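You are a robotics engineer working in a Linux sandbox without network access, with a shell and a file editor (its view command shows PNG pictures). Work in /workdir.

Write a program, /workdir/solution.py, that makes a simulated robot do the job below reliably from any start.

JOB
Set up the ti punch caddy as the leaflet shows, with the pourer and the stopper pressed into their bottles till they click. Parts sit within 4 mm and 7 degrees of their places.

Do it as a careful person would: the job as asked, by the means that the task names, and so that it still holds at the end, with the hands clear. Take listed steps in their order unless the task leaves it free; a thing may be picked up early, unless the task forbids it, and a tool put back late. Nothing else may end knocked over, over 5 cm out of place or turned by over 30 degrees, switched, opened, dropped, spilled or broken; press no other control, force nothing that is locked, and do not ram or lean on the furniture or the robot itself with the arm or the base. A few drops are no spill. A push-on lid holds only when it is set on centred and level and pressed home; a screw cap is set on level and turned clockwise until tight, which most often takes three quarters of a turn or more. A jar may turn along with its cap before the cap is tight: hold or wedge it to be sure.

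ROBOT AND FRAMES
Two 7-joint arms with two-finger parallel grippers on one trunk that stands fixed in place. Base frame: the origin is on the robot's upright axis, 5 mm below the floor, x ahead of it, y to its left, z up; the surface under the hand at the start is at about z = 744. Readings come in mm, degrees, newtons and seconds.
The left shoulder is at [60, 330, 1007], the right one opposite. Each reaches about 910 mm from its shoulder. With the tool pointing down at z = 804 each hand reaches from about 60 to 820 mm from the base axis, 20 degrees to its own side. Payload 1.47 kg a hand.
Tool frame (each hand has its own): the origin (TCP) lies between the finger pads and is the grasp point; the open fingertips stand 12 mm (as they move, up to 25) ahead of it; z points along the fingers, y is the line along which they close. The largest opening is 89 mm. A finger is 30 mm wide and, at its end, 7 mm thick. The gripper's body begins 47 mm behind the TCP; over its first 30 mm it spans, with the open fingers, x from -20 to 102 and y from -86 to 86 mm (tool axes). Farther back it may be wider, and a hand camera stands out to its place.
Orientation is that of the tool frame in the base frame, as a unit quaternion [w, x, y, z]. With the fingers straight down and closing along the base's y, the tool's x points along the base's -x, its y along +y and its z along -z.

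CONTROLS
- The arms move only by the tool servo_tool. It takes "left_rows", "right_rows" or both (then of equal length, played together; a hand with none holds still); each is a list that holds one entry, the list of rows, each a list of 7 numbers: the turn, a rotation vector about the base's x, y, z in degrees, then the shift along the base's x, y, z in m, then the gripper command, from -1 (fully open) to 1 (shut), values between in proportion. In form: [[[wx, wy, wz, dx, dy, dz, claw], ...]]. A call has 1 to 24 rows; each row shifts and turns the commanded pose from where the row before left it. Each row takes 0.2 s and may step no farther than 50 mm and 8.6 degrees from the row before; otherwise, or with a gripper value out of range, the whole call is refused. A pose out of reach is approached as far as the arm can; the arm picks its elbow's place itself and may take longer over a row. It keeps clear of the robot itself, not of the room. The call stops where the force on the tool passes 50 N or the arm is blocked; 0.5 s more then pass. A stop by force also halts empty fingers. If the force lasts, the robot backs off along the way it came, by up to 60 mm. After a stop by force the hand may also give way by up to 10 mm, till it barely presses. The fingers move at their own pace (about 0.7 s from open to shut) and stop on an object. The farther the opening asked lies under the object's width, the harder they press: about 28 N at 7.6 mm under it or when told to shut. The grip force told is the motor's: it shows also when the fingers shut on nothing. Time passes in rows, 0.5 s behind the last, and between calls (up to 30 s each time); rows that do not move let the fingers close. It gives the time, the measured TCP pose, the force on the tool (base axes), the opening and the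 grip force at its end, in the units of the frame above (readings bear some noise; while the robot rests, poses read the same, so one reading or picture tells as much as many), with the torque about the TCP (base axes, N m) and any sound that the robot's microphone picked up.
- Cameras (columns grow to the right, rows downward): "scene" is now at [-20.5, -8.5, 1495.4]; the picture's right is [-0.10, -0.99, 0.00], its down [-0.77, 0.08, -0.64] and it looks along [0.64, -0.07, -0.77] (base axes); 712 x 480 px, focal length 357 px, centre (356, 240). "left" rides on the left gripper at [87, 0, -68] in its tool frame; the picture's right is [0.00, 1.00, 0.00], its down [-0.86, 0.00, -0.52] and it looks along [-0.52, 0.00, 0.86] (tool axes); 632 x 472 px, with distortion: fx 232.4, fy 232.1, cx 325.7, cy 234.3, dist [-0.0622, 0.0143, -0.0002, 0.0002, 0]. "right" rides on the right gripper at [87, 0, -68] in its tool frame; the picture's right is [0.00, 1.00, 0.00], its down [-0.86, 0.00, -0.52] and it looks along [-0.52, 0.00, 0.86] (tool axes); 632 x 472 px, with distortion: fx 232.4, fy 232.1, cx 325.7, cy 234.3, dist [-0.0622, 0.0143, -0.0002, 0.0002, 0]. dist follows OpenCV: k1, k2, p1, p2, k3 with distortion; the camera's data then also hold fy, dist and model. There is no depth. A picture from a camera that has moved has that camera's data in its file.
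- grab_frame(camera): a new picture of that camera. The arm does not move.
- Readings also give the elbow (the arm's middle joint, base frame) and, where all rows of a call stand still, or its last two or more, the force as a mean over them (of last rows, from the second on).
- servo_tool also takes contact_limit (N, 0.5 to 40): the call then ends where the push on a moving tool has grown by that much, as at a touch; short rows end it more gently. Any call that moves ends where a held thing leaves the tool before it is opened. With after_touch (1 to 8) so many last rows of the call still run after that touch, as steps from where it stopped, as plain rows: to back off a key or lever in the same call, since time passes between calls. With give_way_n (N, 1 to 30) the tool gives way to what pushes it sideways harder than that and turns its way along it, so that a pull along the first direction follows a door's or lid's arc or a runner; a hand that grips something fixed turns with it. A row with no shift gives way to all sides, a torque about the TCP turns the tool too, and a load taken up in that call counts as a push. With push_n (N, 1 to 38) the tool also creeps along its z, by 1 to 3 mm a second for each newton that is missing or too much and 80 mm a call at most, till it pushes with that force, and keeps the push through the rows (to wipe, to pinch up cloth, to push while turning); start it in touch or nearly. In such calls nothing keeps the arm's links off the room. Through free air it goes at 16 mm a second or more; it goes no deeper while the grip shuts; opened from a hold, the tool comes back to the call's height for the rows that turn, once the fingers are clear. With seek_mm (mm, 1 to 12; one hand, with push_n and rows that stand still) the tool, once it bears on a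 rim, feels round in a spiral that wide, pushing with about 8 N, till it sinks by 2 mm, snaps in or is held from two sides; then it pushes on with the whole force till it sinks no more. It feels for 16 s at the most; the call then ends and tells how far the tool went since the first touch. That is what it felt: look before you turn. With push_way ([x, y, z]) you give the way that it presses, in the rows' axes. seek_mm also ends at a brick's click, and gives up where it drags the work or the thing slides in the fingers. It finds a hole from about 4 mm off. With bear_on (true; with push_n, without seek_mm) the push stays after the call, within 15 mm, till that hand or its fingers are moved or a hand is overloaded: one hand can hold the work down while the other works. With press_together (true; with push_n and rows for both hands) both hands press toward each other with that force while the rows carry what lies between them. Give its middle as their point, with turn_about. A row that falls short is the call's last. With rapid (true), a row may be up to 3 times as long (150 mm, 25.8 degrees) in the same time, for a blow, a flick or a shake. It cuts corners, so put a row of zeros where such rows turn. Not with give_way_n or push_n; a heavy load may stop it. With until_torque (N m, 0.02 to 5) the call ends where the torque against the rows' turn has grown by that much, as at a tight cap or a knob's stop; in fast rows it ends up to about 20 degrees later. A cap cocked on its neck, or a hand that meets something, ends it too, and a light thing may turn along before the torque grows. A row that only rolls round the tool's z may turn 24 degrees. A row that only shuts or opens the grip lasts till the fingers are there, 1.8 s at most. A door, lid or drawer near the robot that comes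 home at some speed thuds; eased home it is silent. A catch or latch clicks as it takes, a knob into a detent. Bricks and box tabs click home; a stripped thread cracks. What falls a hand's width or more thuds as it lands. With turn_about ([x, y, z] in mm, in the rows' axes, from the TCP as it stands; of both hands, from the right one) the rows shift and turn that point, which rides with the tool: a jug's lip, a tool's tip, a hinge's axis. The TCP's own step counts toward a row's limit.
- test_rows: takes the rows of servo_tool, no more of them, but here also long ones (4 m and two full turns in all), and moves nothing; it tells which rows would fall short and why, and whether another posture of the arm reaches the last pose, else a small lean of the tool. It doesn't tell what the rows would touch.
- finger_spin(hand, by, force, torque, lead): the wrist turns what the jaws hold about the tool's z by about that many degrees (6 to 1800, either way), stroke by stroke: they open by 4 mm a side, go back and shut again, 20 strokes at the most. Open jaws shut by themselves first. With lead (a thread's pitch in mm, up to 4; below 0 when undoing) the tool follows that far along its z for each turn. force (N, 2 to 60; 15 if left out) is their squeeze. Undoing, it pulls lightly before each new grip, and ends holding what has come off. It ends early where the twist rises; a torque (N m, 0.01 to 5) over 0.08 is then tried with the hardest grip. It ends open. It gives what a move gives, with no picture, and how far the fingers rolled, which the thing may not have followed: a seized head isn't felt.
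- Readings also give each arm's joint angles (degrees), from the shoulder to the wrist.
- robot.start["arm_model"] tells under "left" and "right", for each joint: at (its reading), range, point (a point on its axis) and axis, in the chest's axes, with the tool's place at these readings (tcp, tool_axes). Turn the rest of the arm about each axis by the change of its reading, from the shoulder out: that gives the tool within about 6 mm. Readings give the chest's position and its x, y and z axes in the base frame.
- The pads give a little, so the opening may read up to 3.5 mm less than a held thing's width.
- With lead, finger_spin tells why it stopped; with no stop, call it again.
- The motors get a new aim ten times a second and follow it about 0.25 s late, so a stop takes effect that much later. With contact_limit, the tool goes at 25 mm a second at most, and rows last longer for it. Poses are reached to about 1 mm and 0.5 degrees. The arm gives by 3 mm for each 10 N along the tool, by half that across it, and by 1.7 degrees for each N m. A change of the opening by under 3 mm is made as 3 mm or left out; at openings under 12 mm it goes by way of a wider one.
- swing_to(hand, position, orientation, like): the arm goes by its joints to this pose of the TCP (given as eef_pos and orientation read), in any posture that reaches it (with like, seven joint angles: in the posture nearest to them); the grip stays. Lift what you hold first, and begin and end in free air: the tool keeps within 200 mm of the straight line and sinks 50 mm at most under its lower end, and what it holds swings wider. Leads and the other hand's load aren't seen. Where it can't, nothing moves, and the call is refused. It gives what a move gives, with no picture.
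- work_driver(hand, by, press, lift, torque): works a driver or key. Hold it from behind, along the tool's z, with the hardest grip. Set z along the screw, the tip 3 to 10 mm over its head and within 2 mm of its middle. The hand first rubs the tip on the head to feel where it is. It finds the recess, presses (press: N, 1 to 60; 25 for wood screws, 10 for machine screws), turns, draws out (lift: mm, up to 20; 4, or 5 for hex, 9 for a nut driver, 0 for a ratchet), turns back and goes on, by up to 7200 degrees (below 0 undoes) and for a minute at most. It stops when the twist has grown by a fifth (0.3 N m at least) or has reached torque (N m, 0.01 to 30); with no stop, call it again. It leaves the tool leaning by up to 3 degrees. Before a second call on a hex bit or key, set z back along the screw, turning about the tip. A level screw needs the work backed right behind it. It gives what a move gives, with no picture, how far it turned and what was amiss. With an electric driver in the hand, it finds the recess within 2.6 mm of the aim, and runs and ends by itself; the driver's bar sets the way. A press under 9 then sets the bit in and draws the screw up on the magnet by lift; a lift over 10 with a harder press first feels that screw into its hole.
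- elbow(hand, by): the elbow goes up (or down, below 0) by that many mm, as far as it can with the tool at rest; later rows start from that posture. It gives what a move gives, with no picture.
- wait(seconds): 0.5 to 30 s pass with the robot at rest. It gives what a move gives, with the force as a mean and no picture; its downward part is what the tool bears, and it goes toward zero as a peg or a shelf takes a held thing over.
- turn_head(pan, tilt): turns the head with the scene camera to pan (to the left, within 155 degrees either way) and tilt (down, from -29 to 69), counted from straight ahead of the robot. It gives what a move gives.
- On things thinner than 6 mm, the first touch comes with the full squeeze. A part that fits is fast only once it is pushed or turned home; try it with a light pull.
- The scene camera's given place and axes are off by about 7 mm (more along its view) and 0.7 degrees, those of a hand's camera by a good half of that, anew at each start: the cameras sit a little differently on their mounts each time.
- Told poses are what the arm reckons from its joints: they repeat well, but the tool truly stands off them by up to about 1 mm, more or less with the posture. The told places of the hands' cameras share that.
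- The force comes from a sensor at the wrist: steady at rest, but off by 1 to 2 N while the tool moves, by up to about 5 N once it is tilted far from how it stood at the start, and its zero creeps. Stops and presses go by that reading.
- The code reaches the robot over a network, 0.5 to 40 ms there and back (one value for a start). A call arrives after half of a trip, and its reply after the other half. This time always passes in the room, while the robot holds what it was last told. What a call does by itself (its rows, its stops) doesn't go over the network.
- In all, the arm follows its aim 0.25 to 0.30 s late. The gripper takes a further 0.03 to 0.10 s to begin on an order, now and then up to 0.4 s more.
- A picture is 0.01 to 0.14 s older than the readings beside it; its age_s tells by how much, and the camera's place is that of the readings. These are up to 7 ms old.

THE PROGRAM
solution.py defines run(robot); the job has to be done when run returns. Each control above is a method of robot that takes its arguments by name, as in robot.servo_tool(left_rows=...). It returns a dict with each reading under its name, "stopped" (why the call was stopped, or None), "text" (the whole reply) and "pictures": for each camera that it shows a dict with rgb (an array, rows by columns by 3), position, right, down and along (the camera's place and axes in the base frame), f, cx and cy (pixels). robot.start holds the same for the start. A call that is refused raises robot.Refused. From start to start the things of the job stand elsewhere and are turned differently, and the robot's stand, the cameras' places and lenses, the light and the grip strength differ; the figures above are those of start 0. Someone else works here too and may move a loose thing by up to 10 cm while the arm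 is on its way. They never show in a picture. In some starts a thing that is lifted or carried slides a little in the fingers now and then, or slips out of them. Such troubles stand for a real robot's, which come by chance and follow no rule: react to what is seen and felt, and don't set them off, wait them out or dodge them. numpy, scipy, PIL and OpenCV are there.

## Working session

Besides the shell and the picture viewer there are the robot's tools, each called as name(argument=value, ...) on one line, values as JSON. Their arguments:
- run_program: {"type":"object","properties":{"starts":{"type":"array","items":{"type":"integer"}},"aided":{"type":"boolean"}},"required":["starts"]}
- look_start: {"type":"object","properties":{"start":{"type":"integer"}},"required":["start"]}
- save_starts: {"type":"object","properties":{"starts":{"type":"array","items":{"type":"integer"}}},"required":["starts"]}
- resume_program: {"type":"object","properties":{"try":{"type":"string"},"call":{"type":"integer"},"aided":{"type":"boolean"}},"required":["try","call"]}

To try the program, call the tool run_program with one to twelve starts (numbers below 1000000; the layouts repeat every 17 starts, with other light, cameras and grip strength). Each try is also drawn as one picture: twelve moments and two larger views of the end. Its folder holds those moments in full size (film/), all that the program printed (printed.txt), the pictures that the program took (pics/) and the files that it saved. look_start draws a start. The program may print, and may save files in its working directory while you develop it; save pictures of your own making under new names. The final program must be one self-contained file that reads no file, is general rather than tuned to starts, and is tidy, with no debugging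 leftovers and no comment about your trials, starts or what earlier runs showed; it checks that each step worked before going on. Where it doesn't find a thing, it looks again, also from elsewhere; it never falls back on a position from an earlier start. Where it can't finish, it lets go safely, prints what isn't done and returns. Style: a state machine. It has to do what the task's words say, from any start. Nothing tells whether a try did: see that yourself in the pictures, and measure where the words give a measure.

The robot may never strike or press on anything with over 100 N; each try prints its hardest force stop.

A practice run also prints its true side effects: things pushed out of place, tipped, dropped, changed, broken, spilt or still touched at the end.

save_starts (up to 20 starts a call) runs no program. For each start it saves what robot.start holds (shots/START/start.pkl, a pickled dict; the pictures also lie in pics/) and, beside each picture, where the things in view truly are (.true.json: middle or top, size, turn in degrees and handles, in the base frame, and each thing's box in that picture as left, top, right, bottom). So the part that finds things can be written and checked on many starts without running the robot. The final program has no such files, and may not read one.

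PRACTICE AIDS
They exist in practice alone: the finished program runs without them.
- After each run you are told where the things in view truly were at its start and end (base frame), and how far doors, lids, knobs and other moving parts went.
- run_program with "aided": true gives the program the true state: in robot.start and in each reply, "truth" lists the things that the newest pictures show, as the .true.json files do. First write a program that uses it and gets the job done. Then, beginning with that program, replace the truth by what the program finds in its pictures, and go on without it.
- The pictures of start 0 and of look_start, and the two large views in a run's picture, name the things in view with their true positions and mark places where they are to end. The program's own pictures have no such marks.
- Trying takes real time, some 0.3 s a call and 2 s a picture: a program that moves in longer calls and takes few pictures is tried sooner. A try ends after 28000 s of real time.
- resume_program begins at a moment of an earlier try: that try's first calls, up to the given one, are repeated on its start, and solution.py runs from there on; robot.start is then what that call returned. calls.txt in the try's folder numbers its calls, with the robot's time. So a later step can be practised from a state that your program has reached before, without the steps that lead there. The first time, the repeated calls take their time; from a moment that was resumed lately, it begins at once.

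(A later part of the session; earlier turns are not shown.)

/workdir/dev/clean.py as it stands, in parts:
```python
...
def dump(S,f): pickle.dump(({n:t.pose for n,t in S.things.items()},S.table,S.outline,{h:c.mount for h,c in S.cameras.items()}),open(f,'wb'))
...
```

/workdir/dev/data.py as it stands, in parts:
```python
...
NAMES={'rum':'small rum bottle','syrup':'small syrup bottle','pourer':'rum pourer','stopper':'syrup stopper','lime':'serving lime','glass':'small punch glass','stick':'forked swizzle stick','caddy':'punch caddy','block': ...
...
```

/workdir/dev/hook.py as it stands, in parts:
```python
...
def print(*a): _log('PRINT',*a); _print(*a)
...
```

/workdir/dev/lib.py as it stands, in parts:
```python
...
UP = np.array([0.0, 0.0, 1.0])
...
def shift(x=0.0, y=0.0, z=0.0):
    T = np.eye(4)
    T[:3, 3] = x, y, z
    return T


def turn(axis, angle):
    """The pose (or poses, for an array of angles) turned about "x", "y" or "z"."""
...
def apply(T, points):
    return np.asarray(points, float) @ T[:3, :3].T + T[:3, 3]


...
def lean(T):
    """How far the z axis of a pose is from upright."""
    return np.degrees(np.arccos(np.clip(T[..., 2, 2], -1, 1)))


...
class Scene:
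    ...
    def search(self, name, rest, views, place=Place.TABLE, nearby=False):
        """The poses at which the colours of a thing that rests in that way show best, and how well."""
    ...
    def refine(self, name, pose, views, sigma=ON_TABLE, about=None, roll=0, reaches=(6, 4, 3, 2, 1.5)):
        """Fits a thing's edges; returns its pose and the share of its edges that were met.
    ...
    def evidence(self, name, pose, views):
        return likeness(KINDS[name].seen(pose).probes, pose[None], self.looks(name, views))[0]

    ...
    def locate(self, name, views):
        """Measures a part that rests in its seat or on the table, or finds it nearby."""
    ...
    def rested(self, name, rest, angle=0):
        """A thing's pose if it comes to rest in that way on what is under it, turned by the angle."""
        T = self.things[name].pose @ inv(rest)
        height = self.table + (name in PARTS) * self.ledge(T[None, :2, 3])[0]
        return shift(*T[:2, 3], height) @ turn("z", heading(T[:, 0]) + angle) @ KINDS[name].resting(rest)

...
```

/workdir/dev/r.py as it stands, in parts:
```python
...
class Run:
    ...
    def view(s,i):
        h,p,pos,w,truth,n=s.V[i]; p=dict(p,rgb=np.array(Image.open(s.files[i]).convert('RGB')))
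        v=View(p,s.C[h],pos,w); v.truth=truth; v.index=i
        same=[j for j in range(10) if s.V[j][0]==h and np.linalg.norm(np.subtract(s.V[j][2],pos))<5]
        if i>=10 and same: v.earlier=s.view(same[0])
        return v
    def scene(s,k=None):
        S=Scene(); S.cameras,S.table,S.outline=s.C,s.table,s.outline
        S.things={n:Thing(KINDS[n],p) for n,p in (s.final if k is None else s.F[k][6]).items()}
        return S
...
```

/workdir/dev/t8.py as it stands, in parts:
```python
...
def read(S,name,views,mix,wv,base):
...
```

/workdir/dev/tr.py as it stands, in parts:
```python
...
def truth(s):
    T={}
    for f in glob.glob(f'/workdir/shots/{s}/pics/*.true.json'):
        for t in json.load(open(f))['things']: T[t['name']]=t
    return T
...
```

```bash
cd /workdir && grep -n "fit 1031 " runs/055_start16/log.txt; n=$(grep -n "fit 1031 " runs/055_start16/log.txt | cut -d: -f1); sed -n "$((n-22)),$((n+12))p" runs/055_start16/log.txt | cut -c1-220; echo ...; grep -n "fit 107[0-9] \|fit 11[01][0-9] " runs/055_start16/log.txt | cut -c1-200
```

```text
2063:[1147 1720s]   fit 1031 stick [189] d [-7.   4.1 -0.2 -0.  -0.  -0.2] met 0.56 ev 0.61 TRUE-err [-7.4  5.7  2.1] yaw -86 tilt 87/87
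[1137 1707s]   fit 1018 stick [187] d [-0.2 -0.2 -0.2  0.1 -0.  -0.1] met 0.88 ev 0.60 TRUE-err [-1.1  1.4  2.3] yaw -76 tilt 86/87
[1137 1707s] CARRY stick
[1138 1709s]     swing l 1.0  p [651.8, 16.2, 831.8] f [-0.1, -0.3, 0.7] w 7.1 g 28 
[1138 1709s] LAY stick
[1140 1710s]   fit 1019 stick [188] d [-0.  -0.  -0.  -0.3  0.2 -0. ] met 0.73 ev 0.60 TRUE-err [-1.5  1.5  2.5] yaw -81 tilt 87/87
[1140 1710s]   fit 1020 stick [188] d [-0.  -0.1 -0.  -3.6  2.1  0.2] met 0.75 ev 0.60 TRUE-err [-1.5  1.5  2.4] yaw -154 tilt 87/87
[1140 1710s]   fit 1021 stick [188] d [ 0.  -0.1 -0.  -0.3  0.2 -0. ] met 0.72 ev 0.60 TRUE-err [-1.5  1.4  2.4] yaw -10 tilt 87/87
[1140 1710s]   fit 1022 stick [188] d [-0.   0.   0.   4.5 -2.6 -0.2] met 0.67 ev 0.60 TRUE-err [-1.6  1.4  2.5] yaw -170 tilt 87/87
[1140 1710s]   fit 1023 stick [188] d [-0.1 -0.1  0.  -5.8  3.4  0.2] met 0.77 ev 0.60 TRUE-err [-1.5  1.5  2.5] yaw -2 tilt 87/87
[1140 1710s]   fit 1024 stick [188] d [-0.  -0.  -0.   0.2 -0.1 -0. ] met 0.78 ev 0.59 TRUE-err [-1.5  1.4  2.5] yaw -172 tilt 87/87
[1140 1710s]   fit 1025 stick [188] d [-0.  -0.  -0.   1.1 -0.7 -0.1] met 0.74 ev 0.59 TRUE-err [-1.5  1.4  2.4] yaw -1 tilt 87/87
[1140 1710s]   fit 1026 stick [188] d [ 0.   0.  -0.3  0.4 -0.2 -0.1] met 0.84 ev 0.51 TRUE-err [-1.4  1.6 -0.8] yaw -95 tilt 87/87
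[1140 1710s]   fit 1027 stick [188] d [-0.   0.2  1.  -1.   0.6 -0.1] met 0.86 ev 0.51 TRUE-err [-1.4  1.9 -4.5] yaw -67 tilt 87/87
[1140 1710s]   fit 1028 stick [188] d [-0.1  0.3  5.6 -1.2  0.8 -0.1] met 0.87 ev 0.51 TRUE-err [-1.5  2.  -4.8] yaw -64 tilt 87/87
[1140 1710s]   fit 1029 stick [188] d [-0.   0.3  9.  -1.4  0.8 -0.1] met 0.79 ev 0.52 TRUE-err [-1.4  2.  -6.5] yaw -60 tilt 87/87
[1140 1710s]   fit 1030 stick [188] d [ 0.3  0.4 10.6 -0.  -0.  -0. ] met 0.70 ev 0.53 TRUE-err [ -1.2   1.9 -10. ] yaw -87 tilt 87/87
[1141 1713s]     servo l [ -0.    0.3 -56.4]  p [651.9, 16.8, 776.0] f [-0.2, -0.2, 0.6] w 7.1 g 28 
[1142 1715s]     servo l [ 0. -0. -8.] {'contact_limit': 3} p [652.6, 16.4, 770.1] f [-0.5, 0.1, 1.3] w 7.1 g 28 stopped in row 4 (left hand): the force on the tool changed by as much as was asked; the commanded pose now
[1142 1715s] RELEASE stick
[1143 1716s]     servo l [0. 0. 0.]  p [651.7, 17.2, 770.2] f [0.0, -0.1, 0.5] w 22.9 g 0 
[1144 1718s]     servo l [-0.1  0.3 15.1]  p [651.6, 17.2, 784.8] f [-0.1, -0.1, 0.5] w 22.9 g 0 
[1145 1719s]     servo l [ 1.2 -0.8 39.6]  p [653.1, 15.0, 824.5] f [-0.3, 0.1, 0.4] w 22.9 g 0 
[1147 1720s]   fit 1031 stick [189] d [-7.   4.1 -0.2 -0.  -0.  -0.2] met 0.56 ev 0.61 TRUE-err [-7.4  5.7  2.1] yaw -86 tilt 87/87
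[1147 1720s]   fit 1032 stick [189] d [-9.1 -0.3 -0.2 -0.  -0.  -3.1] met 0.54 ev 0.61 TRUE-err [-7.2  5.5  2.1] yaw -86 tilt 87/87
[1147 1720s]   fit 1033 stick [189] d [-0.6  6.2 -0.1 -0.  -0.   2.9] met 0.55 ev 0.72 TRUE-err [-3.7  3.6  2.2] yaw -86 tilt 87/87
[1147 1720s]   fit 1034 stick [189] d [-5.9  6.5 -0.3 -0.  -0.   1.3] met 0.76 ev 0.69 TRUE-err [-7.6  6.1  0.9] yaw 0 tilt 87/87
[1147 1720s]   fit 1035 stick [189] d [-8.5  2.2 -0.3 -0.  -0.  -1.7] met 0.76 ev 0.69 TRUE-err [-7.8  6.   0.9] yaw 0 tilt 87/87
[1147 1720s]   fit 1036 stick [189] d [-1.   9.4 -0.2 -0.  -0.   4.4] met 0.70 ev 0.73 TRUE-err [-5.4  4.8  1. ] yaw 0 tilt 87/87
[1147 1720s]   fit 1037 stick [189] d [-7.   4.1 -0.2 -0.  -0.  -0.2] met 0.56 ev 0.61 TRUE-err [-7.4  5.7  2.1] yaw -86 tilt 87/87
[1147 1720s]   fit 1038 stick [189] d [ 2.1  2.7 -0.   0.   0.  -1.4] met 0.57 ev 0.38 TRUE-err [-1.4  2.5  2.3] yaw 94 tilt 87/87
[1147 1720s]   fit 1039 stick [189] d [-1.2 -2.6  0.  -0.  -0.   1.6] met 0.22 ev 0.21 TRUE-err [-2.4  0.8  2.3] yaw 87 tilt 87/87
[1147 1720s]   fit 1040 stick [189] d [ 0.7  8.8  0.  -0.  -0.  -4.6] met 0.18 ev 0.23 TRUE-err [-4.2  4.3  2.3] yaw 101 tilt 87/87
[1147 1720s]   fit 1041 stick [189] d [-4.8 -4.8  0.   0.   0.   4.3] met 0.07 ev 0.23 TRUE-err [-3.   0.7  2.3] yaw 79 tilt 87/87
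[1147 1720s]   fit 1042 stick [189] d [ 0.6  3.4  0.  -0.  -0.  -2. ] met 0.04 ev 0.22 TRUE-err [-1.8  3.6  2.3] yaw 113 tilt 87/87
[1147 1720s]   fit 1043 stick [189] d [ 2.5 -5.1 -0.   0.   0.   1.8] met 0.56 ev 0.38 TRUE-err [-1.   2.2  1.2] yaw -180 tilt 87/87
...
2102:[1147 1720s]   fit 1070 stick [189] d [-1.1 -3.1  0.   0.   0.  -1.6] met 0.13 ev 0.28 TRUE-err [-46.2  26.3   2.3] yaw -75 tilt 87/87
2103:[1147 1720s]   fit 1071 stick [189] d [2.5 3.  0.  0.  0.  2.3] met 0.14 ev 0.27 TRUE-err [-44.9  29.3   2.3] yaw -101 tilt 87/87
2104:[1147 1720s]   fit 1072 stick [189] d [-1.  -5.3 -0.   0.   0.  -3.4] met 0.08 ev 0.21 TRUE-err [-46.3  26.4   2.3] yaw -67 tilt 87/87
2105:[1147 1720s]   fit 1073 stick [189] d [-0.5 -4.3 -0.  -0.  -0.  -2.6] met 0.56 ev 0.36 TRUE-err [-44.1  27.1   1.2] yaw 0 tilt 87/87
2106:[1147 1720s]   fit 1074 stick [189] d [ 5.  -0.6 -0.  -0.  -0.   1.3] met 0.20 ev 0.25 TRUE-err [-41.6  26.    1.2] yaw -6 tilt 87/87
2107:[1147 1720s]   fit 1075 stick [189] d [-1.  -2.8  0.   0.   0.  -1.5] met 0.15 ev 0.27 TRUE-err [-46.2  26.4   1.2] yaw 11 tilt 87/87
2108:[1147 1720s]   fit 1076 stick [189] d [-1.2  1.8  0.   0.   0.   0.4] met 0.11 ev 0.23 TRUE-err [-46.4  30.4   1.2] yaw -17 tilt 87/87
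2109:[1147 1720s]   fit 1077 stick [189] d [-0.9 -4.9  0.   0.   0.  -3.1] met 0.08 ev 0.20 TRUE-err [-46.3  26.3   1.2] yaw 20 tilt 87/87
2116:[1151 1726s]   fit 1078 stick [190] d [ 0.1 -0.4 -0.  -0.  -0.   0. ] met 0.43 ev 0.37 TRUE-err [-7.5  5.6  1.2] yaw 0 tilt 87/87
2117:[1151 1726s]   fit 1079 stick [190] d [-6.6 -2.1 -0.2 -0.  -0.  -2.9] met 0.42 ev 0.37 TRUE-err [-11.9   8.1   1. ] yaw 0 tilt 87/87
2138:[1151 1726s]   fit 1100 stick [190] d [-4.4 -1.1 -0.   0.   0.   3.2] met 0.56 ev 0.38 TRUE-err [ 46.  -25.1   2.3] yaw 93 tilt 87/87
2139:[1151 1726s]   fit 1101 stick [190] d [-3.7 -4.4  0.  -0.  -0.   3.4] met 0.13 ev 0.32 TRUE-err [ 46.9 -29.4   2.3] yaw 83 tilt 87/87
2140:[1151 1726s]   fit 1102 stick [190] d [ 1.2  0.8 -0.   0.   0.  -0.9] met 0.21 ev 0.34 TRUE-err [ 48.4 -28.4   2.3] yaw 99 tilt 87/87
2141:[1151 1726s]   fit 1103 stick [190] d [-1.8 -1.5 -0.   0.   0.   1.5] met 0.08 ev 0.28 TRUE-err [ 46.4 -29.8   2.3] yaw 72 tilt 87/87
2142:[1151 1726s]   fit 1104 stick [190] d [-1.5  2.1 -0.   0.   0.  -0.6] met 0.19 ev 0.28 TRUE-err [ 46.3 -25.8   2.3] yaw 109 tilt 87/87
2143:[1151 1726s]   fit 1105 stick [190] d [-1.  -3.4 -0.   0.   0.   4.4] met 0.62 ev 0.38 TRUE-err [ 74.8 -42.4   1.2] yaw 180 tilt 87/87
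2144:[1151 1726s]   fit 1106 stick [190] d [-4.8 -5.9  0.  -0.  -0.   6.2] met 0.16 ev 0.32 TRUE-err [ 73.5 -43.9   1.2] yaw 171 tilt 87/87
2145:[1151 1726s]   fit 1107 stick [190] d [ 2.5  4.8 -0.   0.  -0.  -5.6] met 0.43 ev 0.08 TRUE-err [ 70.3 -48.    1.2] yaw 180 tilt 87/87
2146:[1151 1726s]   fit 1108 stick [190] d [-5.8 -4.8  0.  -0.  -0.   5.4] met 0.08 ev 0.29 TRUE-err [ 72.1 -45.6   1.2] yaw 161 tilt 87/87
2147:[1151 1726s]   fit 1109 stick [190] d [-0.6 -1.1  0.   0.  -0.  -0.6] met 0.00 ev 0.08 TRUE-err [ 71.7 -45.6   1.2] yaw -165 tilt 87/87
2148:[1151 1726s]   fit 1110 stick [190] d [ 3.3 -7.4 -0.   0.   0.   5.1] met 0.68 ev 0.31 TRUE-err [ 79.8 -45.3   2.3] yaw 94 tilt 87/87
2149:[1151 1726s]   fit 1111 stick [190] d [-4.6 -5.5  0.  -0.  -0.   5.9] met 0.18 ev 0.32 TRUE-err [ 73.3 -44.    2.3] yaw 85 tilt 87/87
2150:[1151 1726s]   fit 1112 stick [190] d [ 2.7  4.6  0.   0.  -0.  -5.6] met 0.44 ev 0.08 TRUE-err [ 70.6 -48.1   2.3] yaw 93 tilt 87/87
2151:[1151 1726s]   fit 1113 stick [190] d [-6.1 -5.1  0.  -0.  -0.   5.7] met 0.08 ev 0.30 TRUE-err [ 72.2 -45.6   2.3] yaw 75 tilt 87/87
2152:[1151 1726s]   fit 1114 stick [190] d [ 10.8  18.1  -0.    0.   -0.  -15.6] met 0.42 ev 0.14 TRUE-err [ 73.1 -49.7   2.3] yaw 93 tilt 87/87
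2153:[1151 1726s]   fit 1115 stick [190] d [-2.5 -2.6 -0.   0.   0.   3.3] met 0.54 ev 0.38 TRUE-err [ 22.9 -11.5   1.2] yaw 180 tilt 87/87
2154:[1151 1726s]   fit 1116 stick [190] d [-5.5 -3.4  0.  -0.  -0.   4.1] met 0.15 ev 0.30 TRUE-err [ 20.9 -12.5   1.2] yaw 170 tilt 87/87
2155:[1151 1726s]   fit 1117 stick [190] d [ 5.2  2.6 -0.  -0.  -0.  -3.3] met 0.31 ev 0.36 TRUE-err [ 25.7 -15.2   1.2] yaw -177 tilt 87/87
2156:[1151 1726s]   fit 1118 stick [190] d [-4.6 -3.8  0.  -0.  -0.   4. ] met 0.06 ev 0.29 TRUE-err [ 22.  -14.4   1.2] yaw 160 tilt 87/87
2157:[1151 1726s]   fit 1119 stick [190] d [ 1.4  4.6 -0.   0.   0.  -2.9] met 0.15 ev 0.29 TRUE-err [ 23.2 -12.1   1.2] yaw -166 tilt 87/87
```

```bash
cd /workdir && cat src/40_view.py; grep -n "PRINT\|plan stopper" runs/055_start14/log.txt | cut -c1-200
```

```text
# ------------------------------------------------------------------- views

FAR = 1000.0

# Ranges of redness, blueness and lightness, as logarithms and against the table's own colour.
COLOURS = {
    "table": ((-0.7, 0.17), (-0.22, 0.3), (-1.3, 0.7)),
    "walnut": ((0.5, 1.1), (-0.55, 0.0), (-0.75, 0.1)),
    "hollow": ((0.4, 1.3), (-1.0, 0.1), (-4.0, -0.65)),
    "pale": ((0.26, 0.62), (-0.45, -0.13), (-0.25, 0.9)),
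    "cork": ((0.33, 1.0), (-0.8, -0.13), (-1.0, 0.9)),
    "warm": ((0.3, 1.6), (-2.0, 0.06), (-1.2, 0.9)),
    "paper": ((0.25, 0.62), (-0.16, 0.14), (-0.35, 0.9)),
    "amber": ((0.42, 0.8), (-1.5, -0.45), (-0.1, 0.7)),
    "ruby": ((0.62, 1.2), (-0.7, 0.1), (-0.85, -0.2)),
    "foil": ((0.15, 0.65), (-1.3, -0.55), (-1.0, -0.3)),
    "gilt": ((0.2, 1.0), (-2.0, -0.15), (-1.0, 1.2)),
    "haze": ((0.11, 0.6), (-0.14, 0.3), (-0.7, 1.2)),
    "black": ((0.05, 0.65), (-0.3, 0.25), (-4.0, -0.5)),
    "steel": ((0.15, 0.55), (-0.14, 0.4), (-0.75, 0.9)),
    "lime": ((-0.5, 0.24), (-3.0, -0.45), (-0.9, 0.7)),
    "flesh": ((0.1, 0.42), (-1.2, -0.4), (0.1, 0.9)),
    "red": ((1.15, 4.0), (-1.2, 0.5), (-3.0, 0.0)),
}
GLAZED = ("amber", "ruby", "foil")      # these wash out when seen from steeply above


def sample(image, uv):
    """The image's values at pixel positions of shape (..., 2); zero outside the image."""
    flat = np.clip(uv, -9, 9999).reshape(-1, 2).astype(np.float32)
    grid = np.resize(flat, (len(flat) // 512 + 1, 512, 2))
    values = cv2.remap(image, grid, None, cv2.INTER_LINEAR)
    return values.reshape(-1, *image.shape[2:])[:len(flat)].reshape(uv.shape[:-1] + image.shape[2:])


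class Camera:
    """Where a hand's camera sits on the tool: as it is told, and as it is measured."""

    def __init__(self):
        self.told = shift(87.5, 0.3, -68.7) @ turn("y", -31.13) @ turn("z", 90)
        self.mount = self.told


class View:
    """One picture of a hand's camera, with the state of that hand."""

    def __init__(self, picture, camera, position, width):
        self.camera, self.width = camera, width
        axes = Rotation.from_matrix(np.c_[picture["right"], picture["down"], picture["along"]])
        self.tool = shift(*position)
        self.tool[:3, :3] = axes.as_matrix() @ camera.told[:3, :3].T
        self.focal = np.array([picture["f"], picture.get("fy", picture["f"])])
        self.centre = np.array([picture["cx"], picture["cy"]])
        self.distortion = picture.get("dist", np.zeros(5))
        self.image = cv2.GaussianBlur(picture["rgb"].astype(np.float32), (0, 0), 0.6)
        self.maps = {}
        self.earlier = None     # the view from the same place before anything was moved

    @cached_property
    def tones(self):
        """Redness, blueness and lightness of each pixel against the table, the teal expanse."""
        red, green, blue = cv2.split(np.log(self.image + 4))
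        tones = np.array([red - green, blue - green, green])
        teal = (tones[0] < -0.11) & (np.abs(tones[1] + 0.15) < 0.18) & (green > 3.7)
        if teal.sum() < 500:
            return tones - np.float32([-0.22, -0.14, 4.75])[:, None, None]
        return tones - np.median(tones[:, teal], axis=1)[:, None, None]

    def colour_map(self, name):
        """How much each pixel is of that colour, from 0 to 255."""
        if name not in self.maps:
            if name == "rim":
                dull = self.tones[2] + self.tones[1] - self.tones[0]
                ridge = cv2.morphologyEx(dull, cv2.MORPH_BLACKHAT, np.ones((7, 7)))
                found = np.clip(4 * ridge - 0.2, 0, 1)
            elif name == "new":
                change = np.linalg.norm(np.dstack(self.tones - self.earlier.tones) * (1, 1, 0.4), axis=2)
                found = np.clip(change / 0.1 - 0.8, 0, 1) * (1 - self.colour_map("table") / 255)
                found = cv2.morphologyEx(found, cv2.MORPH_OPEN, np.ones((3, 3)))
            else:
                inside = [np.minimum(tone - low, high - tone)
                          for tone, (low, high) in zip(self.tones, COLOURS[name])]
                found = np.clip(np.min(inside, axis=0) / 0.12 + 0.5, 0, 1)
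            if name in GLAZED:
                found = np.maximum(found, 0.35 * (1 - self.colour_map("table") / 255))
            self.maps[name] = cv2.convertScaleAbs(cv2.GaussianBlur(found, (0, 0), 0.7), alpha=255)
        return self.maps[name]

    def colour(self, name, uv):
        """How much the picture is of that colour, or "not" of it, at these pixels; from 0 to 1."""
        share = sample(self.colour_map(name.removeprefix("not ")), uv) / 255
        return 1 - share if name.startswith("not ") else share

    @property
    def pose(self):
        return self.tool @ self.camera.mount

    def pixels(self, points):
        """Where points, given in the camera's frame, appear."""
        k1, k2, p1, p2, _ = self.distortion
        depth = np.maximum(points[..., 2], 1)
        x, y = points[..., 0] / depth, points[..., 1] / depth
        r2 = np.minimum(x * x + y * y, 5)
        gain = 1 + (k1 + k2 * r2) * r2 + 2 * (p1 * y + p2 * x)
        return np.stack([x * gain + p2 * r2, y * gain + p1 * r2], axis=-1) * self.focal + self.centre

    def project(self, points):
        return self.pixels(apply(inv(self.pose), points))

    def cover(self, things=()):
        """For each pixel, how far below the camera the view is sure to be free of these things."""
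        height = self.pose[2, 3]
        hulls = [(height - hull[:, 2].max(), hull) for thing in things
                 for hull in (apply(thing.pose, piece.hull) for piece in thing.kind.shape.pieces)]
        hulls += [(-FAR, apply(self.tool, corners(solid))) for solid in gripper(self.width)[:9]]
        free = np.zeros(self.image.shape[:2], np.float32)
        free[3:-3, 3:-3] = 2 * FAR
        for drop, hull in sorted(hulls, key=lambda entry: -entry[0]):
            local = apply(inv(self.pose), hull)
            if local[:, 2].min() > 5:
                outline = cv2.convexHull(self.pixels(local).round().astype(np.int32))
                cv2.fillConvexPoly(free, outline, FAR + drop)
        return cv2.erode(free, np.ones((5, 5)))

    def sees(self, points, cover, uv=None):
        uv = self.project(points) if uv is None else uv
        return sample(cover, uv) > FAR + self.pose[2, 3] - points[..., 2]

    def cross_edge(self, uv, normal, reach, colour):
        """The offset and strength of the likeliest edge along each normal, of that colour if one is named."""
        steps = np.arange(-reach - 1, reach + 1.01, 0.5)
        across = uv[:, None] + normal[:, None] * steps[:, None]
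        sideways = normal[:, None, ::-1] * (-1, 1)
        profile = sum(sample(self.image, across + k * sideways) for k in (-1, 0, 1)) / 3
        slope = np.linalg.norm(profile[:, 2:] - profile[:, :-2], axis=2)
        if colour:
            sides = [self.colour(colour, across[:, 1:-1] + k * normal[:, None]) for k in (-2.5, 2.5)]
            slope *= np.clip(3 * np.abs(sides[0] - sides[1]) - 0.5, 0, 1)
        before, here, after = slope[:, :-2], slope[:, 1:-1], slope[:, 2:]
        peaks = here * (here >= before) * (here >= after)
        merit = peaks / (peaks + 12) * np.exp(-(steps[2:-2] / reach) ** 2)
        best = np.arange(len(uv)), merit.argmax(1)
        bend = np.minimum(before - 2 * here + after, -1e-6)
        return steps[2:-2][best[1]] + 0.25 * np.clip((before - after) / bend, -1, 1)[best], peaks[best]


def fit_edges(tracks, place, sigma, reaches):
    """Finds the x, about zero within sigma, that lays the shapes' edges on the pictures' edges.

    tracks lists (view, shape, cover), and place(x) each shape's pose in its camera's frame.
    Returns x and the share of the visible edges that were met.
    """
    sigma = np.maximum(sigma, 1e-4)
    x = np.zeros(len(sigma))
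    for reach in reaches:
        points, normals, found, weights, near = [], [], [], [], []
        for (view, shape, cover), T in zip(tracks, place(x)):
            edge = shape.edges(inv(T)[:3, 3])
            if cover is not None:
                edge = edge[view.sees(apply(view.pose @ T, edge[:, :3]), cover)]
            uv = view.pixels(apply(T, edge[:, :3]))
            normal = unit(view.pixels(apply(T, edge[:, :3] + 0.1 * edge[:, 3:])) - uv)[:, ::-1] * (1, -1)
            offset, strength = view.cross_edge(uv, normal, reach, shape.colour)
            points.append(edge[:, :3])
            normals.append(normal)
            found.append(uv + normal * offset[:, None])
            weights.append(np.clip((strength - 3) / 15, 0, 1))
            near.append(np.maximum(0.9, shape.slack * view.focal[0] / apply(T, edge[:, :3])[:, 2]))
        normals, found, weights = np.vstack(normals), np.vstack(found), np.hstack(weights)

        def misses(x):
            uv = [track[0].pixels(apply(T, p)) for track, T, p in zip(tracks, place(x), points)]
            return dot(np.vstack(uv) - found, normals)

        miss = misses(x)
        J = np.stack([(misses(x + 1e-3 * e) - miss) / 1e-3 for e in np.eye(len(x))], axis=1)
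        step = np.zeros(len(x))
        for _ in range(8):
            w = 4 * weights / (1 + ((miss + J @ step) / (reach / 3)) ** 2) ** 2
            H = J.T @ (J * w[:, None]) + np.diag(sigma ** -2)
            step = -np.linalg.solve(H, J.T @ (w * miss) + x / sigma ** 2)
        x = x + step
    met = (np.abs(miss + J @ step) < np.hstack(near)) & (weights > 0.1)
    return x, met.sum() / max(len(met), 12 * min(len(tracks), 10))


89:[51 94s] PRINT carry: practice rum [725.  12. 811.] 6
383:[181 300s] PRINT carry: practice pourer [691. 144. 989.] 37
663:[332 513s] PRINT carry: practice syrup [ 607. -186.  808.] 1
1029:[577 833s]   plan stopper right cost 1.9 w 23.6 38/45 > 99/-45 [496.7  29.  754.2] [714.7   8.9 884.9]
1053:[596 856s] PRINT carry: practice stopper [592.   2. 837.] 73
1177:[645 939s]   plan stopper left cost 7.0 w 12 -37/32 > -176/-34 [629.3 -56.5 756.1] [546.3 300.  758.4]
1211:[669 983s]   plan stopper left cost 0.6 w 23.6 1/0 > 39/-90 [554.7 299.1 754.1] [715.4   8.9 884. ]
1425:[867 1207s] PRINT inspect: the stopper does not show in its seat
1513:[915 1291s] PRINT plan: no way found to set the stopper
1640:[964 1381s] PRINT plan: no way found to set the stopper
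1728:[1013 1474s]   plan stopper left cost 0.6 w 23.6 108/0 > 39/-90 [909.8  80.3 754.2] [715.2   9.2 884. ]
1732:[1015 1484s] PRINT Not done: the stopper is not in its seat; the lime is not in its seat; the glass is not in its seat; the stick is not in its seat.
1733:[1015 1484s] PRINT time 1484 calls 1015 pics 150 cpu 982
```

```bash
cd /workdir && cat dev/data.py | head -60; grep -l "find .* True {'nearby': True" runs/0[45]*/log.txt | wc -l; grep -h "find .* True {'nearby': True" runs/0[45]*/log.txt | awk '{print $4}' | sort | uniq -c; ls runs/*/log.pkl | sed 's/runs.\(...\).*/\1/' | uniq -c | tr '\n' ' '
```

```text
from lib import *
import pickle,glob,time,sys
np.set_printoptions(precision=2,suppress=True,linewidth=190)
NAMES={'rum':'small rum bottle','syrup':'small syrup bottle','pourer':'rum pourer','stopper':'syrup stopper','lime':'serving lime','glass':'small punch glass','stick':'forked swizzle stick','caddy':'punch caddy','block':'drying block','leaflet':'leaflet'}
STARTS=list(range(17))+[33]
def load(s):
    L,T=pickle.load(open(glob.glob(f'/workdir/runs/01[12]_start{s}/log.pkl')[0],'rb'))
    C={h:Camera() for h in HANDS}
    return C,[View(p,C[h],r[h+'_eef_pos'],r[h+'_gripper_width']) for h,r,p in L],{k:T[n] for k,n in NAMES.items() if n in T}
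def sheet(ims,cols,fn='/tmp/a.png'):
    ims=list(ims)
    while len(ims)%cols: ims.append(0*ims[0])
    cv2.imwrite(fn,np.clip(np.vstack([np.hstack(ims[i:i+cols]) for i in range(0,len(ims),cols)]),0,255).astype(np.uint8)[...,::-1])
def crop(v,uv,size=200,sc=None,dots=True):
    c=(uv.min(0)+uv.max(0))/2; sc=sc or min(5,size/(np.ptp(uv,axis=0).max()+16))
    im=cv2.warpAffine(v.image,np.array([[sc,0,size/2-c[0]*sc],[0,sc,size/2-c[1]*sc]]),(size,size),flags=cv2.INTER_CUBIC)
    if dots:
        for u in np.clip((uv-c)*sc+size/2,0,size-1).round().astype(int): im[u[1],u[0]]=(0,255,255)
    return im
19
      2 block
      1 caddy
      3 glass
      2 leaflet
      6 lime
      6 pourer
      7 stick
      2 stopper
      1 005       1 006       1 010       9 011       9 012       2 013       2 014       2 015       1 016       4 017       1 018       4 019       1 020       1 021       6 022       1 023       6 024       7 025       5 027       2 028       3 030      10 033       1 034       3 035       6 036       6 041       2 042       4 043       5 044       8 045      10 046       8 047       3 049       8 050       1 051       4 052       3 054       8 055 
```

```bash
cd /workdir && cat > dev/loc.py <<'EOF'
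# replays the logged single-view locate calls of loose parts, with the present code
from r import *
from data import NAMES
CEN={'caddy':19,'block':15,'leaflet':132,'rum':85,'syrup':62.5,'lime':12,'glass':35,'stick':97,'stopper':-.5,'pourer':(-1.1,0,21.7)}
def calls(R,names):
    F=R.F; isl=lambda f:len(f[3])==1 and tuple(f[3][0][:3])==(3,3,0.3) and len(f[2])==1
    for k,f in enumerate(F):
        if f[0] in names and isl(f) and not (k+1<len(F) and isl(F[k+1]) and F[k+1][2]==f[2] and F[k+1][0]==f[0]): yield k
def mid(n,P): c=CEN[n]; return apply(P,np.array(c) if np.ndim(c) else c*UP)
if __name__=='__main__':
    names=sys.argv[2].split(','); out={}
    for d in sorted(sum((glob.glob(f'/workdir/runs/{p}_*/log.pkl') for p in sys.argv[3:]),[])):
        tag=d.split('/')[-2]
        try: R=Run(tag)
        except Exception as e: print(tag,e); continue
        if len(R.files)!=len(R.V): continue
        for k in calls(R,names):
            n=R.F[k][0]; v=R.view(R.F[k][2][0]); S=R.scene(k); P0=S.things[n].pose
            ok=S.locate(n,[v]); P=S.things[n].pose; t=v.truth.get(NAMES[n])
            e0,e=(np.linalg.norm((mid(n,X)-t['centre'])[:2]) if t else np.nan for X in (P0,P))
            out[tag,k,n]=(bool(ok),P,e0,e,np.linalg.norm(mid(n,P)-mid(n,P0)),S.evidence(n,P,[v]))
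        Run.view.cache_clear()
    pickle.dump(out,open(f'/tmp/loc_{sys.argv[1]}.pkl','wb')); print(len(out))
    for key,(ok,P,e0,e,mv,ev) in out.items():
        if not ok or mv>4 or e>4: print(key,ok,f'err {e0:.1f}->{e:.1f} moved {mv:.1f} ev {ev:.2f}')
EOF
export OMP_NUM_THREADS=1 OPENBLAS_NUM_THREADS=1; cd dev; (time python loc.py A stick 036 041 042 043 044 045 046 047 049 050 051 052 054 055) > /tmp/a1.txt 2>&1 & (time python loc.py A2 pourer,stopper,lime,glass,rum,syrup 036 041 042 043 044 045 046 047 049 050 051 052 054 055) > /tmp/a2.txt 2>&1; wait; cat /tmp/a1.txt /tmp/a2.txt
```

```text
110
('041_start377', 313, 'stick') True err 1.0->4.1 moved 5.1 ev 0.69
('043_start343', 101, 'stick') True err 12.7->1.1 moved 11.6 ev 0.96
('043_start384', 51, 'stick') True err 2.7->5.2 moved 4.1 ev 0.86
('044_start515', 233, 'stick') True err nan->nan moved 5.0 ev 0.93
('054_start0', 96, 'stick') True err 5.9->1.1 moved 5.4 ev 0.98
('054_start3', 319, 'stick') True err 18.5->2.7 moved 16.4 ev 0.85
('054_start3', 340, 'stick') True err 6.8->3.1 moved 4.3 ev 0.96
('055_start16', 898, 'stick') True err 2.5->3.3 moved 5.7 ev 0.74
('055_start16', 1037, 'stick') True err 1.5->9.7 moved 8.6 ev 0.69
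('055_start16', 1084, 'stick') True err 9.7->91.8 moved 101.4 ev 0.31
('055_start16', 1131, 'stick') True err 91.8->92.7 moved 1.2 ev 0.36
('055_start16', 1256, 'stick') False err 92.8->92.8 moved 0.0 ev 0.36

real	0m45.311s
user	0m42.995s
sys	0m0.438s
746
('036_start102', 86, 'pourer') True err 7.7->0.1 moved 7.8 ev 0.90
('036_start102', 224, 'lime') True err 1.3->5.4 moved 4.7 ev 0.86
('036_start50', 785, 'lime') True err 1.6->4.3 moved 3.0 ev 1.00
('041_start374', 104, 'pourer') True err 5.8->1.3 moved 4.9 ev 0.86
('041_start377', 185, 'lime') True err 84.3->1.2 moved 85.3 ev 1.00
('041_start67', 145, 'glass') True err 53.9->1.3 moved 54.2 ev 0.80
('043_start384', 212, 'stopper') False err 97.3->97.3 moved 0.0 ev 0.01
('044_start511', 113, 'stopper') False err nan->nan moved 0.0 ev 0.01
('044_start512', 193, 'lime') True err nan->nan moved 61.4 ev 1.00
('044_start515', 212, 'lime') True err nan->nan moved 56.0 ev 1.00
('045_start510', 232, 'lime') True err nan->nan moved 74.8 ev 1.00
('045_start517', 135, 'pourer') False err nan->nan moved 0.0 ev 0.31
('045_start517', 176, 'pourer') False err nan->nan moved 0.0 ev 0.14
('045_start517', 215, 'pourer') False err nan->nan moved 0.0 ev 0.25
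('045_start517', 254, 'pourer') False err nan->nan moved 0.0 ev 0.15
('045_start517', 293, 'pourer') False err nan->nan moved 0.0 ev 0.15
('045_start517', 332, 'pourer') False err nan->nan moved 0.0 ev 0.15
('045_start517', 371, 'pourer') False err nan->nan moved 0.0 ev 0.14
('045_start517', 410, 'pourer') False err nan->nan moved 0.0 ev 0.16
('045_start517', 449, 'pourer') False err nan->nan moved 0.0 ev 0.14
('045_start517', 488, 'pourer') False err nan->nan moved 0.0 ev 0.29
('045_start517', 527, 'pourer') False err nan->nan moved 0.0 ev 0.24
('045_start517', 566, 'pourer') False err nan->nan moved 0.0 ev 0.15
('045_start517', 605, 'pourer') False err nan->nan moved 0.0 ev 0.15
('045_start517', 644, 'pourer') False err nan->nan moved 0.0 ev 0.20
('045_start517', 842, 'lime') True err nan->nan moved 69.0 ev 1.00
('045_start518', 605, 'glass') True err nan->nan moved 62.3 ev 0.97
('045_start518', 721, 'glass') True err nan->nan moved 62.8 ev 0.98
('045_start518', 838, 'glass') True err nan->nan moved 62.2 ev 0.96
('045_start518', 953, 'glass') True err nan->nan moved 63.0 ev 0.97
('045_start518', 1068, 'glass') True err nan->nan moved 63.6 ev 0.95
('045_start518', 1154, 'glass') True err nan->nan moved 62.2 ev 0.97
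('045_start518', 1237, 'glass') True err nan->nan moved 62.2 ev 0.98
('045_start518', 1351, 'glass') True err nan->nan moved 63.7 ev 0.93
('045_start518', 1437, 'glass') True err nan->nan moved 63.3 ev 0.95
('045_start518', 1554, 'glass') True err nan->nan moved 62.4 ev 0.98
('045_start518', 1669, 'glass') True err nan->nan moved 62.9 ev 0.97
('046_start524', 291, 'lime') True err nan->nan moved 6.2 ev 1.00
('047_start11', 155, 'pourer') False err 8.9->8.9 moved 0.0 ev 0.18
('047_start4', 470, 'stopper') True err 7.1->0.4 moved 7.0 ev 0.76
('047_start5', 188, 'pourer') True err 8.3->1.7 moved 9.9 ev 0.92
('050_start12', 484, 'lime') True err 69.9->1.2 moved 69.3 ev 1.00
('050_start2', 208, 'pourer') True err 5.0->6.3 moved 3.4 ev 0.53
('050_start2', 285, 'pourer') True err 9.7->6.0 moved 4.5 ev 0.43
('050_start2', 360, 'pourer') True err 5.4->7.7 moved 4.3 ev 0.86
('050_start2', 447, 'pourer') True err 12.4->12.8 moved 1.1 ev 0.42
('050_start2', 513, 'pourer') False err 6.0->6.0 moved 0.0 ev 0.78
('050_start2', 573, 'pourer') False err 6.2->6.2 moved 0.0 ev 0.80
('050_start2', 610, 'pourer') True err 7.8->9.8 moved 3.3 ev 0.58
('050_start2', 652, 'pourer') True err 9.8->0.8 moved 9.3 ev 0.79
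('050_start2', 821, 'syrup') True err 2.7->5.7 moved 6.6 ev 0.82
('050_start2', 964, 'glass') True err 78.7->1.6 moved 78.5 ev 0.73
('050_start3', 293, 'pourer') True err 4.8->138.6 moved 135.9 ev 0.39
('050_start3', 326, 'pourer') True err 138.6->137.7 moved 3.4 ev 0.38
('050_start3', 965, 'stopper') True err 10.3->0.2 moved 10.2 ev 0.72
('050_start6', 402, 'stopper') True err 10.2->6.4 moved 4.6 ev 0.15
('050_start6', 406, 'stopper') False err 6.4->6.4 moved 0.0 ev 0.21
('050_start7', 616, 'glass') True err 8.9->13.7 moved 9.0 ev 0.81
('050_start7', 640, 'glass') False err 13.7->13.7 moved 0.0 ev 0.85
('050_start7', 771, 'glass') True err 9.2->13.2 moved 8.8 ev 0.76
('050_start7', 795, 'glass') True err 13.2->14.1 moved 1.7 ev 0.54
('050_start7', 1102, 'glass') True err 3.9->7.3 moved 4.5 ev 0.41
('051_start12', 89, 'lime') True err 15.1->0.8 moved 14.2 ev 0.99
('052_start533', 190, 'lime') True err 57.6->0.2 moved 57.8 ev 0.99
('055_start0', 125, 'pourer') True err 2.7->4.3 moved 1.7 ev 0.72
('055_start0', 541, 'stopper') True err 8.8->0.9 moved 8.0 ev 0.75
('055_start11', 201, 'pourer') True err 2.2->2.4 moved 4.5 ev 0.86
('055_start11', 324, 'pourer') True err 6.1->1.8 moved 5.5 ev 0.50
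('055_start11', 650, 'lime') True err 11.4->1.2 moved 10.6 ev 1.00
('055_start14', 589, 'stopper') True err 13.3->4.9 moved 8.5 ev 0.73
('055_start14', 593, 'stopper') True err 4.9->0.7 moved 5.3 ev 0.77
('055_start16', 256, 'pourer') True err 76.9->0.9 moved 77.1 ev 0.90
('055_start16', 265, 'pourer') True err 4.0->0.2 moved 4.2 ev 0.88
('055_start16', 660, 'stopper') True err 2.8->4.3 moved 3.1 ev 0.85
('055_start16', 669, 'stopper') True err 4.3->4.3 moved 0.1 ev 0.84
('055_start16', 882, 'glass') True err 7.9->0.2 moved 8.1 ev 0.84
('055_start4', 772, 'pourer') True err 4.8->0.5 moved 5.3 ev 0.87

real	3m36.047s
user	3m26.758s
sys	0m1.296s
```

```bash
cd /workdir && for f in $(grep -l "find .* True {'nearby': True" runs/0[345]*/log.txt); do python - "$f" <<'EOF'
import sys,re
L=open(sys.argv[1]).read().split('\n')
for i,l in enumerate(L):
    m=re.search(r"find (\w+) True \{'nearby': True",l)
    if m:
        rows=[]; j=i-1
        while ' fit ' in L[j] and m[1] in L[j]:
            r=re.search(r'met ([\d.]+) ev ([\d.]+)',L[j]); rows.append((float(r[1]),float(r[2]))); j-=1
        print(sys.argv[1].split('/')[1],m[1],max(rows))
EOF
done 2>&1 | sort -k2,2 | awk '{printf "%s %s %s%s | ", $1,$2,$3,$4} NR%4==0{print ""}'
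```

```text
047_start12 block (1.0,0.87) | 055_start14 block (0.97,0.95) | 046_start527 caddy (0.96,0.58) | 050_start2 glass (0.95,0.73) | 
055_start16 glass (0.85,0.84) | 055_start4 glass (0.97,0.7) | 055_start15 leaflet (0.94,0.92) | 055_start16 leaflet (0.8,0.91) | 
044_start512 lime (1.0,1.0) | 044_start515 lime (0.96,1.0) | 045_start510 lime (1.0,1.0) | 045_start517 lime (0.98,1.0) | 
050_start12 lime (1.0,1.0) | 052_start533 lime (0.96,0.99) | 047_start5 pourer (0.58,0.92) | 050_start2 pourer (0.69,0.79) | 
050_start3 pourer (0.84,0.39) | 055_start11 pourer (0.71,0.5) | 055_start16 pourer (0.63,0.9) | 055_start4 pourer (0.58,0.87) | 
044_start515 stick (0.79,0.93) | 050_start2 stick (0.85,0.78) | 050_start3 stick (0.89,0.92) | 054_start0 stick (0.83,0.98) | 
054_start3 stick (0.86,0.85) | 054_start3 stick (0.91,0.96) | 055_start16 stick (0.68,0.31) | 047_start4 stopper (0.99,0.76) | 
055_start14 stopper (0.73,0.77) | 
```

```bash
cd /workdir && sed -n '1177,1262p' runs/055_start14/log.txt | sed -e 's/  */ /g' | cut -c1-170 | grep -v "swing\|servo"
```

```text
[645 939s] plan stopper left cost 7.0 w 12 -37/32 > -176/-34 [629.3 -56.5 756.1] [546.3 300. 758.4]
[645 939s] REACH stopper
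[649 956s] test every row is in reach
[652 960s] fit 580 stopper [99] d [-0.5 -0.5 0.1 -0. -0. -0. ] met 1.00 ev 0.05 
[652 960s] fit 581 stopper [99] d [-0.5 -0.5 0.1 -0. -0. -0. ] met 1.00 ev 0.05 
[652 960s] fit 582 stopper [99] d [-0.5 -0.5 0.1 -0. -0. -0. ] met 1.00 ev 0.05 
[652 960s] fit 583 stopper [99] d [-0.2 -0.3 0.1 -0. 0. -0. ] met 1.00 ev 0.05 
[652 960s] GRASP stopper
[655 964s] LIFT stopper
[658 968s] fit 584 stopper [100] d [-0. -0.3 -0. -0. -0. -0. ] met 0.92 ev 0.05 TRUE-err [ 0. -0.5 -1.3] yaw -80 tilt 180/178
[658 968s] CARRY stopper
[660 974s] LAY stopper
[662 975s] fit 585 stopper [101] d [-0. -0.7 0.2 -0. 0. 0. ] met 0.92 ev 0.07 TRUE-err [-1.8 -0.5 -1.1] yaw -125 tilt 115/116
[664 979s] RELEASE stopper
[669 983s] fit 586 stopper [102] d [ 8.5 -0.1 -0.2 -0. 0. 0.5] met 0.85 ev 0.73 TRUE-err [-4.8 -0.9 0.1] yaw 57 tilt 90/66
[669 983s] fit 587 stopper [102] d [ 8.5 -0.5 -0.2 -0. 0. -2.4] met 0.82 ev 0.72 TRUE-err [-4.7 -0.9 0.1] yaw 57 tilt 90/66
[669 983s] fit 588 stopper [102] d [ 8.6 0.2 -0.1 0. 0. 3.7] met 0.85 ev 0.72 TRUE-err [-4.7 -0.9 0.1] yaw 57 tilt 90/66
[669 983s] fit 589 stopper [102] d [ 8.5 -0.1 -0.2 -0. 0. 0.5] met 0.85 ev 0.73 TRUE-err [-4.8 -0.9 0.1] yaw 57 tilt 90/66
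[669 983s] PLAN stopper
[669 983s] plan stopper left cost 0.6 w 23.6 1/0 > 39/-90 [554.7 299.1 754.1] [715.4 8.9 884. ]
[669 983s] REACH stopper
[673 988s] fit 590 stopper [103] d [ 0.8 0.3 -0.1 -0. 0. 0.9] met 0.58 ev 0.87 TRUE-err [-3.9 -0.6 0.2] yaw 58 tilt 90/66
[673 988s] fit 591 stopper [103] d [ 0.9 -0.1 -0. -0. 0. -1.6] met 0.55 ev 0.86 TRUE-err [-3.9 -0.6 0.2] yaw 58 tilt 90/66
[673 988s] fit 592 stopper [103] d [ 0.8 0.7 -0.1 0. 0. 3.7] met 0.58 ev 0.88 TRUE-err [-4. -0.6 0.2] yaw 57 tilt 90/66
[673 988s] fit 593 stopper [103] d [ 0.9 0.3 -0. -0. 0. 0.8] met 0.56 ev 0.87 TRUE-err [-3.9 -0.7 0. ] yaw 57 tilt 90/66
[673 988s] fit 594 stopper [103] d [ 2.4 -0.8 -0. -0. -0. 8.1] met 0.73 ev 0.77 TRUE-err [ 0.5 -0.4 0.2] yaw -122 tilt 90/66
[673 988s] find stopper True {'nearby': True, 'rival': np.float64(0.7264705882352941)}
[673 988s] GRASP stopper
[676 993s] LIFT stopper
[679 996s] fit 595 stopper [104] d [-0.2 -0.4 0.1 0. -0. -0. ] met 0.68 ev 0.94 TRUE-err [ 0.1 -0.4 0. ] yaw -35 tilt 90/66
[679 996s] fit 596 stopper [104] d [-0.6 -0.4 2.8 -0. -0. -0. ] met 0.71 ev 0.94 TRUE-err [-0.3 -0.4 -0.3] yaw -34 tilt 90/66
[679 996s] fit 597 stopper [104] d [-0.1 -0.1 1.4 -0. 0. -0. ] met 0.26 ev 0.17 TRUE-err [ 0.2 -0.1 -6.7] yaw -30 tilt 90/66
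[679 996s] fit 598 stopper [104] d [-0.1 -0.1 0.8 -0. 0. 0. ] met 0.43 ev 0.09 TRUE-err [ 0.2 -0.1 -12.3] yaw -30 tilt 90/66
[679 996s] fit 599 stopper [104] d [ 0. 0. -0.9 0. -0. 0. ] met 0.23 ev 0.01 TRUE-err [ 0.4 0. -18.9] yaw -32 tilt 90/66
[679 996s] fit 600 stopper [104] d [-0.1 0. 0.8 0. -0. 0. ] met 0.23 ev 0.01 TRUE-err [ 0.3 0. -22.2] yaw -32 tilt 90/66
[679 996s] CARRY stopper
[682 1002s] INSERT stopper
[684 1003s] fit 601 stopper [105] d [-0.2 0.3 -0.1 0. -0. 0. ] met 0.63 ev 0.29 TRUE-err [-0.5 0.5 0.3] yaw 37 tilt 0/23
[684 1003s] fit 602 stopper [105] d [ 0. 0.3 1.5 0. 0. -0. ] met 0.64 ev 0.50 TRUE-err [-0.2 0.5 -1.1] yaw 37 tilt 0/23
[684 1003s] fit 603 stopper [105] d [-0. 0.1 -0.4 0. -0. -0. ] met 0.21 ev 0.08 TRUE-err [-0.3 0.4 -8. ] yaw 37 tilt 0/23
[684 1003s] fit 604 stopper [105] d [-0. 0. -0.4 0. 0. -0. ] met 0.08 ev 0.01 TRUE-err [ -0.2 0.2 -12.9] yaw 37 tilt 0/23
[684 1003s] fit 605 stopper [105] d [-0.1 0.1 0.6 0. 0. -0. ] met 0.14 ev 0.01 TRUE-err [ -0.3 0.3 -16.9] yaw 37 tilt 0/23
[684 1003s] fit 606 stopper [105] d [ 0.6 -0.3 -1.2 -0. -0. 0. ] met 0.35 ev 0.01 TRUE-err [ 0.3 -0.1 -23.8] yaw 37 tilt 0/23
[684 1003s] fit 607 syrup [105] d [-0.2 0.3 -0. -0. -0. -0. ] met 0.44 ev 0.45 TRUE-err [ 0.2 0.4 -2.5] yaw -3 tilt 0/0
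```

```bash
cd /workdir && cat > dev/loc2.py <<'EOF'
from loc import *
rows=[]
for d in sorted(sum((glob.glob(f'/workdir/runs/{p}_*/log.pkl') for p in sys.argv[1:]),[])):
    tag=d.split('/')[-2]; R=Run(tag)
    if len(R.files)!=len(R.V): continue
    for k in calls(R,['stopper']):
        n='stopper'; v=R.view(R.F[k][2][0]); S=R.scene(k); t=v.truth.get(NAMES[n])
        if lean(S.things[n].pose)>120: continue
        m=[max(S.refine(n,S.rested(n,turn('y',a)@shift(z=-7),g),[v],(3,3,.3,0,0,5))[1] for g in(0,-3,3)) for a in(90,66)]
        rows.append((round(m[0]-m[1],2),tag,k,np.round(m,2),t and t['tilt']))
    Run.view.cache_clear()
rows.sort(key=lambda r:r[0]); print(len(rows))
for r in rows[:16]: print(*r)
EOF
export OMP_NUM_THREADS=1 OPENBLAS_NUM_THREADS=1; cd dev; python loc2.py 036 041 042 043 044 045 046 047 049 050 051 052 054 055
```

```text
127
-0.46 050_start12 455 [0.5  0.96] 66
-0.46 050_start8 715 [0.54 1.  ] 66
-0.4 055_start16 660 [0.59 0.99] 66
-0.4 055_start16 669 [0.59 0.99] 66
-0.09 050_start3 974 [0.74 0.83] 66
-0.07 047_start4 470 [0.18 0.25] 90
-0.06 041_start349 185 [0.9  0.97] 90
-0.05 044_start511 166 [0.95 1.  ] None
-0.05 050_start12 394 [0.95 1.  ] 90
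-0.04 046_start523 147 [0.87 0.91] None
-0.04 050_start2 896 [0.93 0.97] 90
-0.03 043_start343 260 [0.9  0.94] 90
-0.03 043_start384 212 [0.06 0.09] 90
-0.03 045_start522 139 [0.95 0.98] None
-0.03 046_start527 202 [0.95 0.98] None
-0.02 045_start510 224 [0.98 1.  ] None
```

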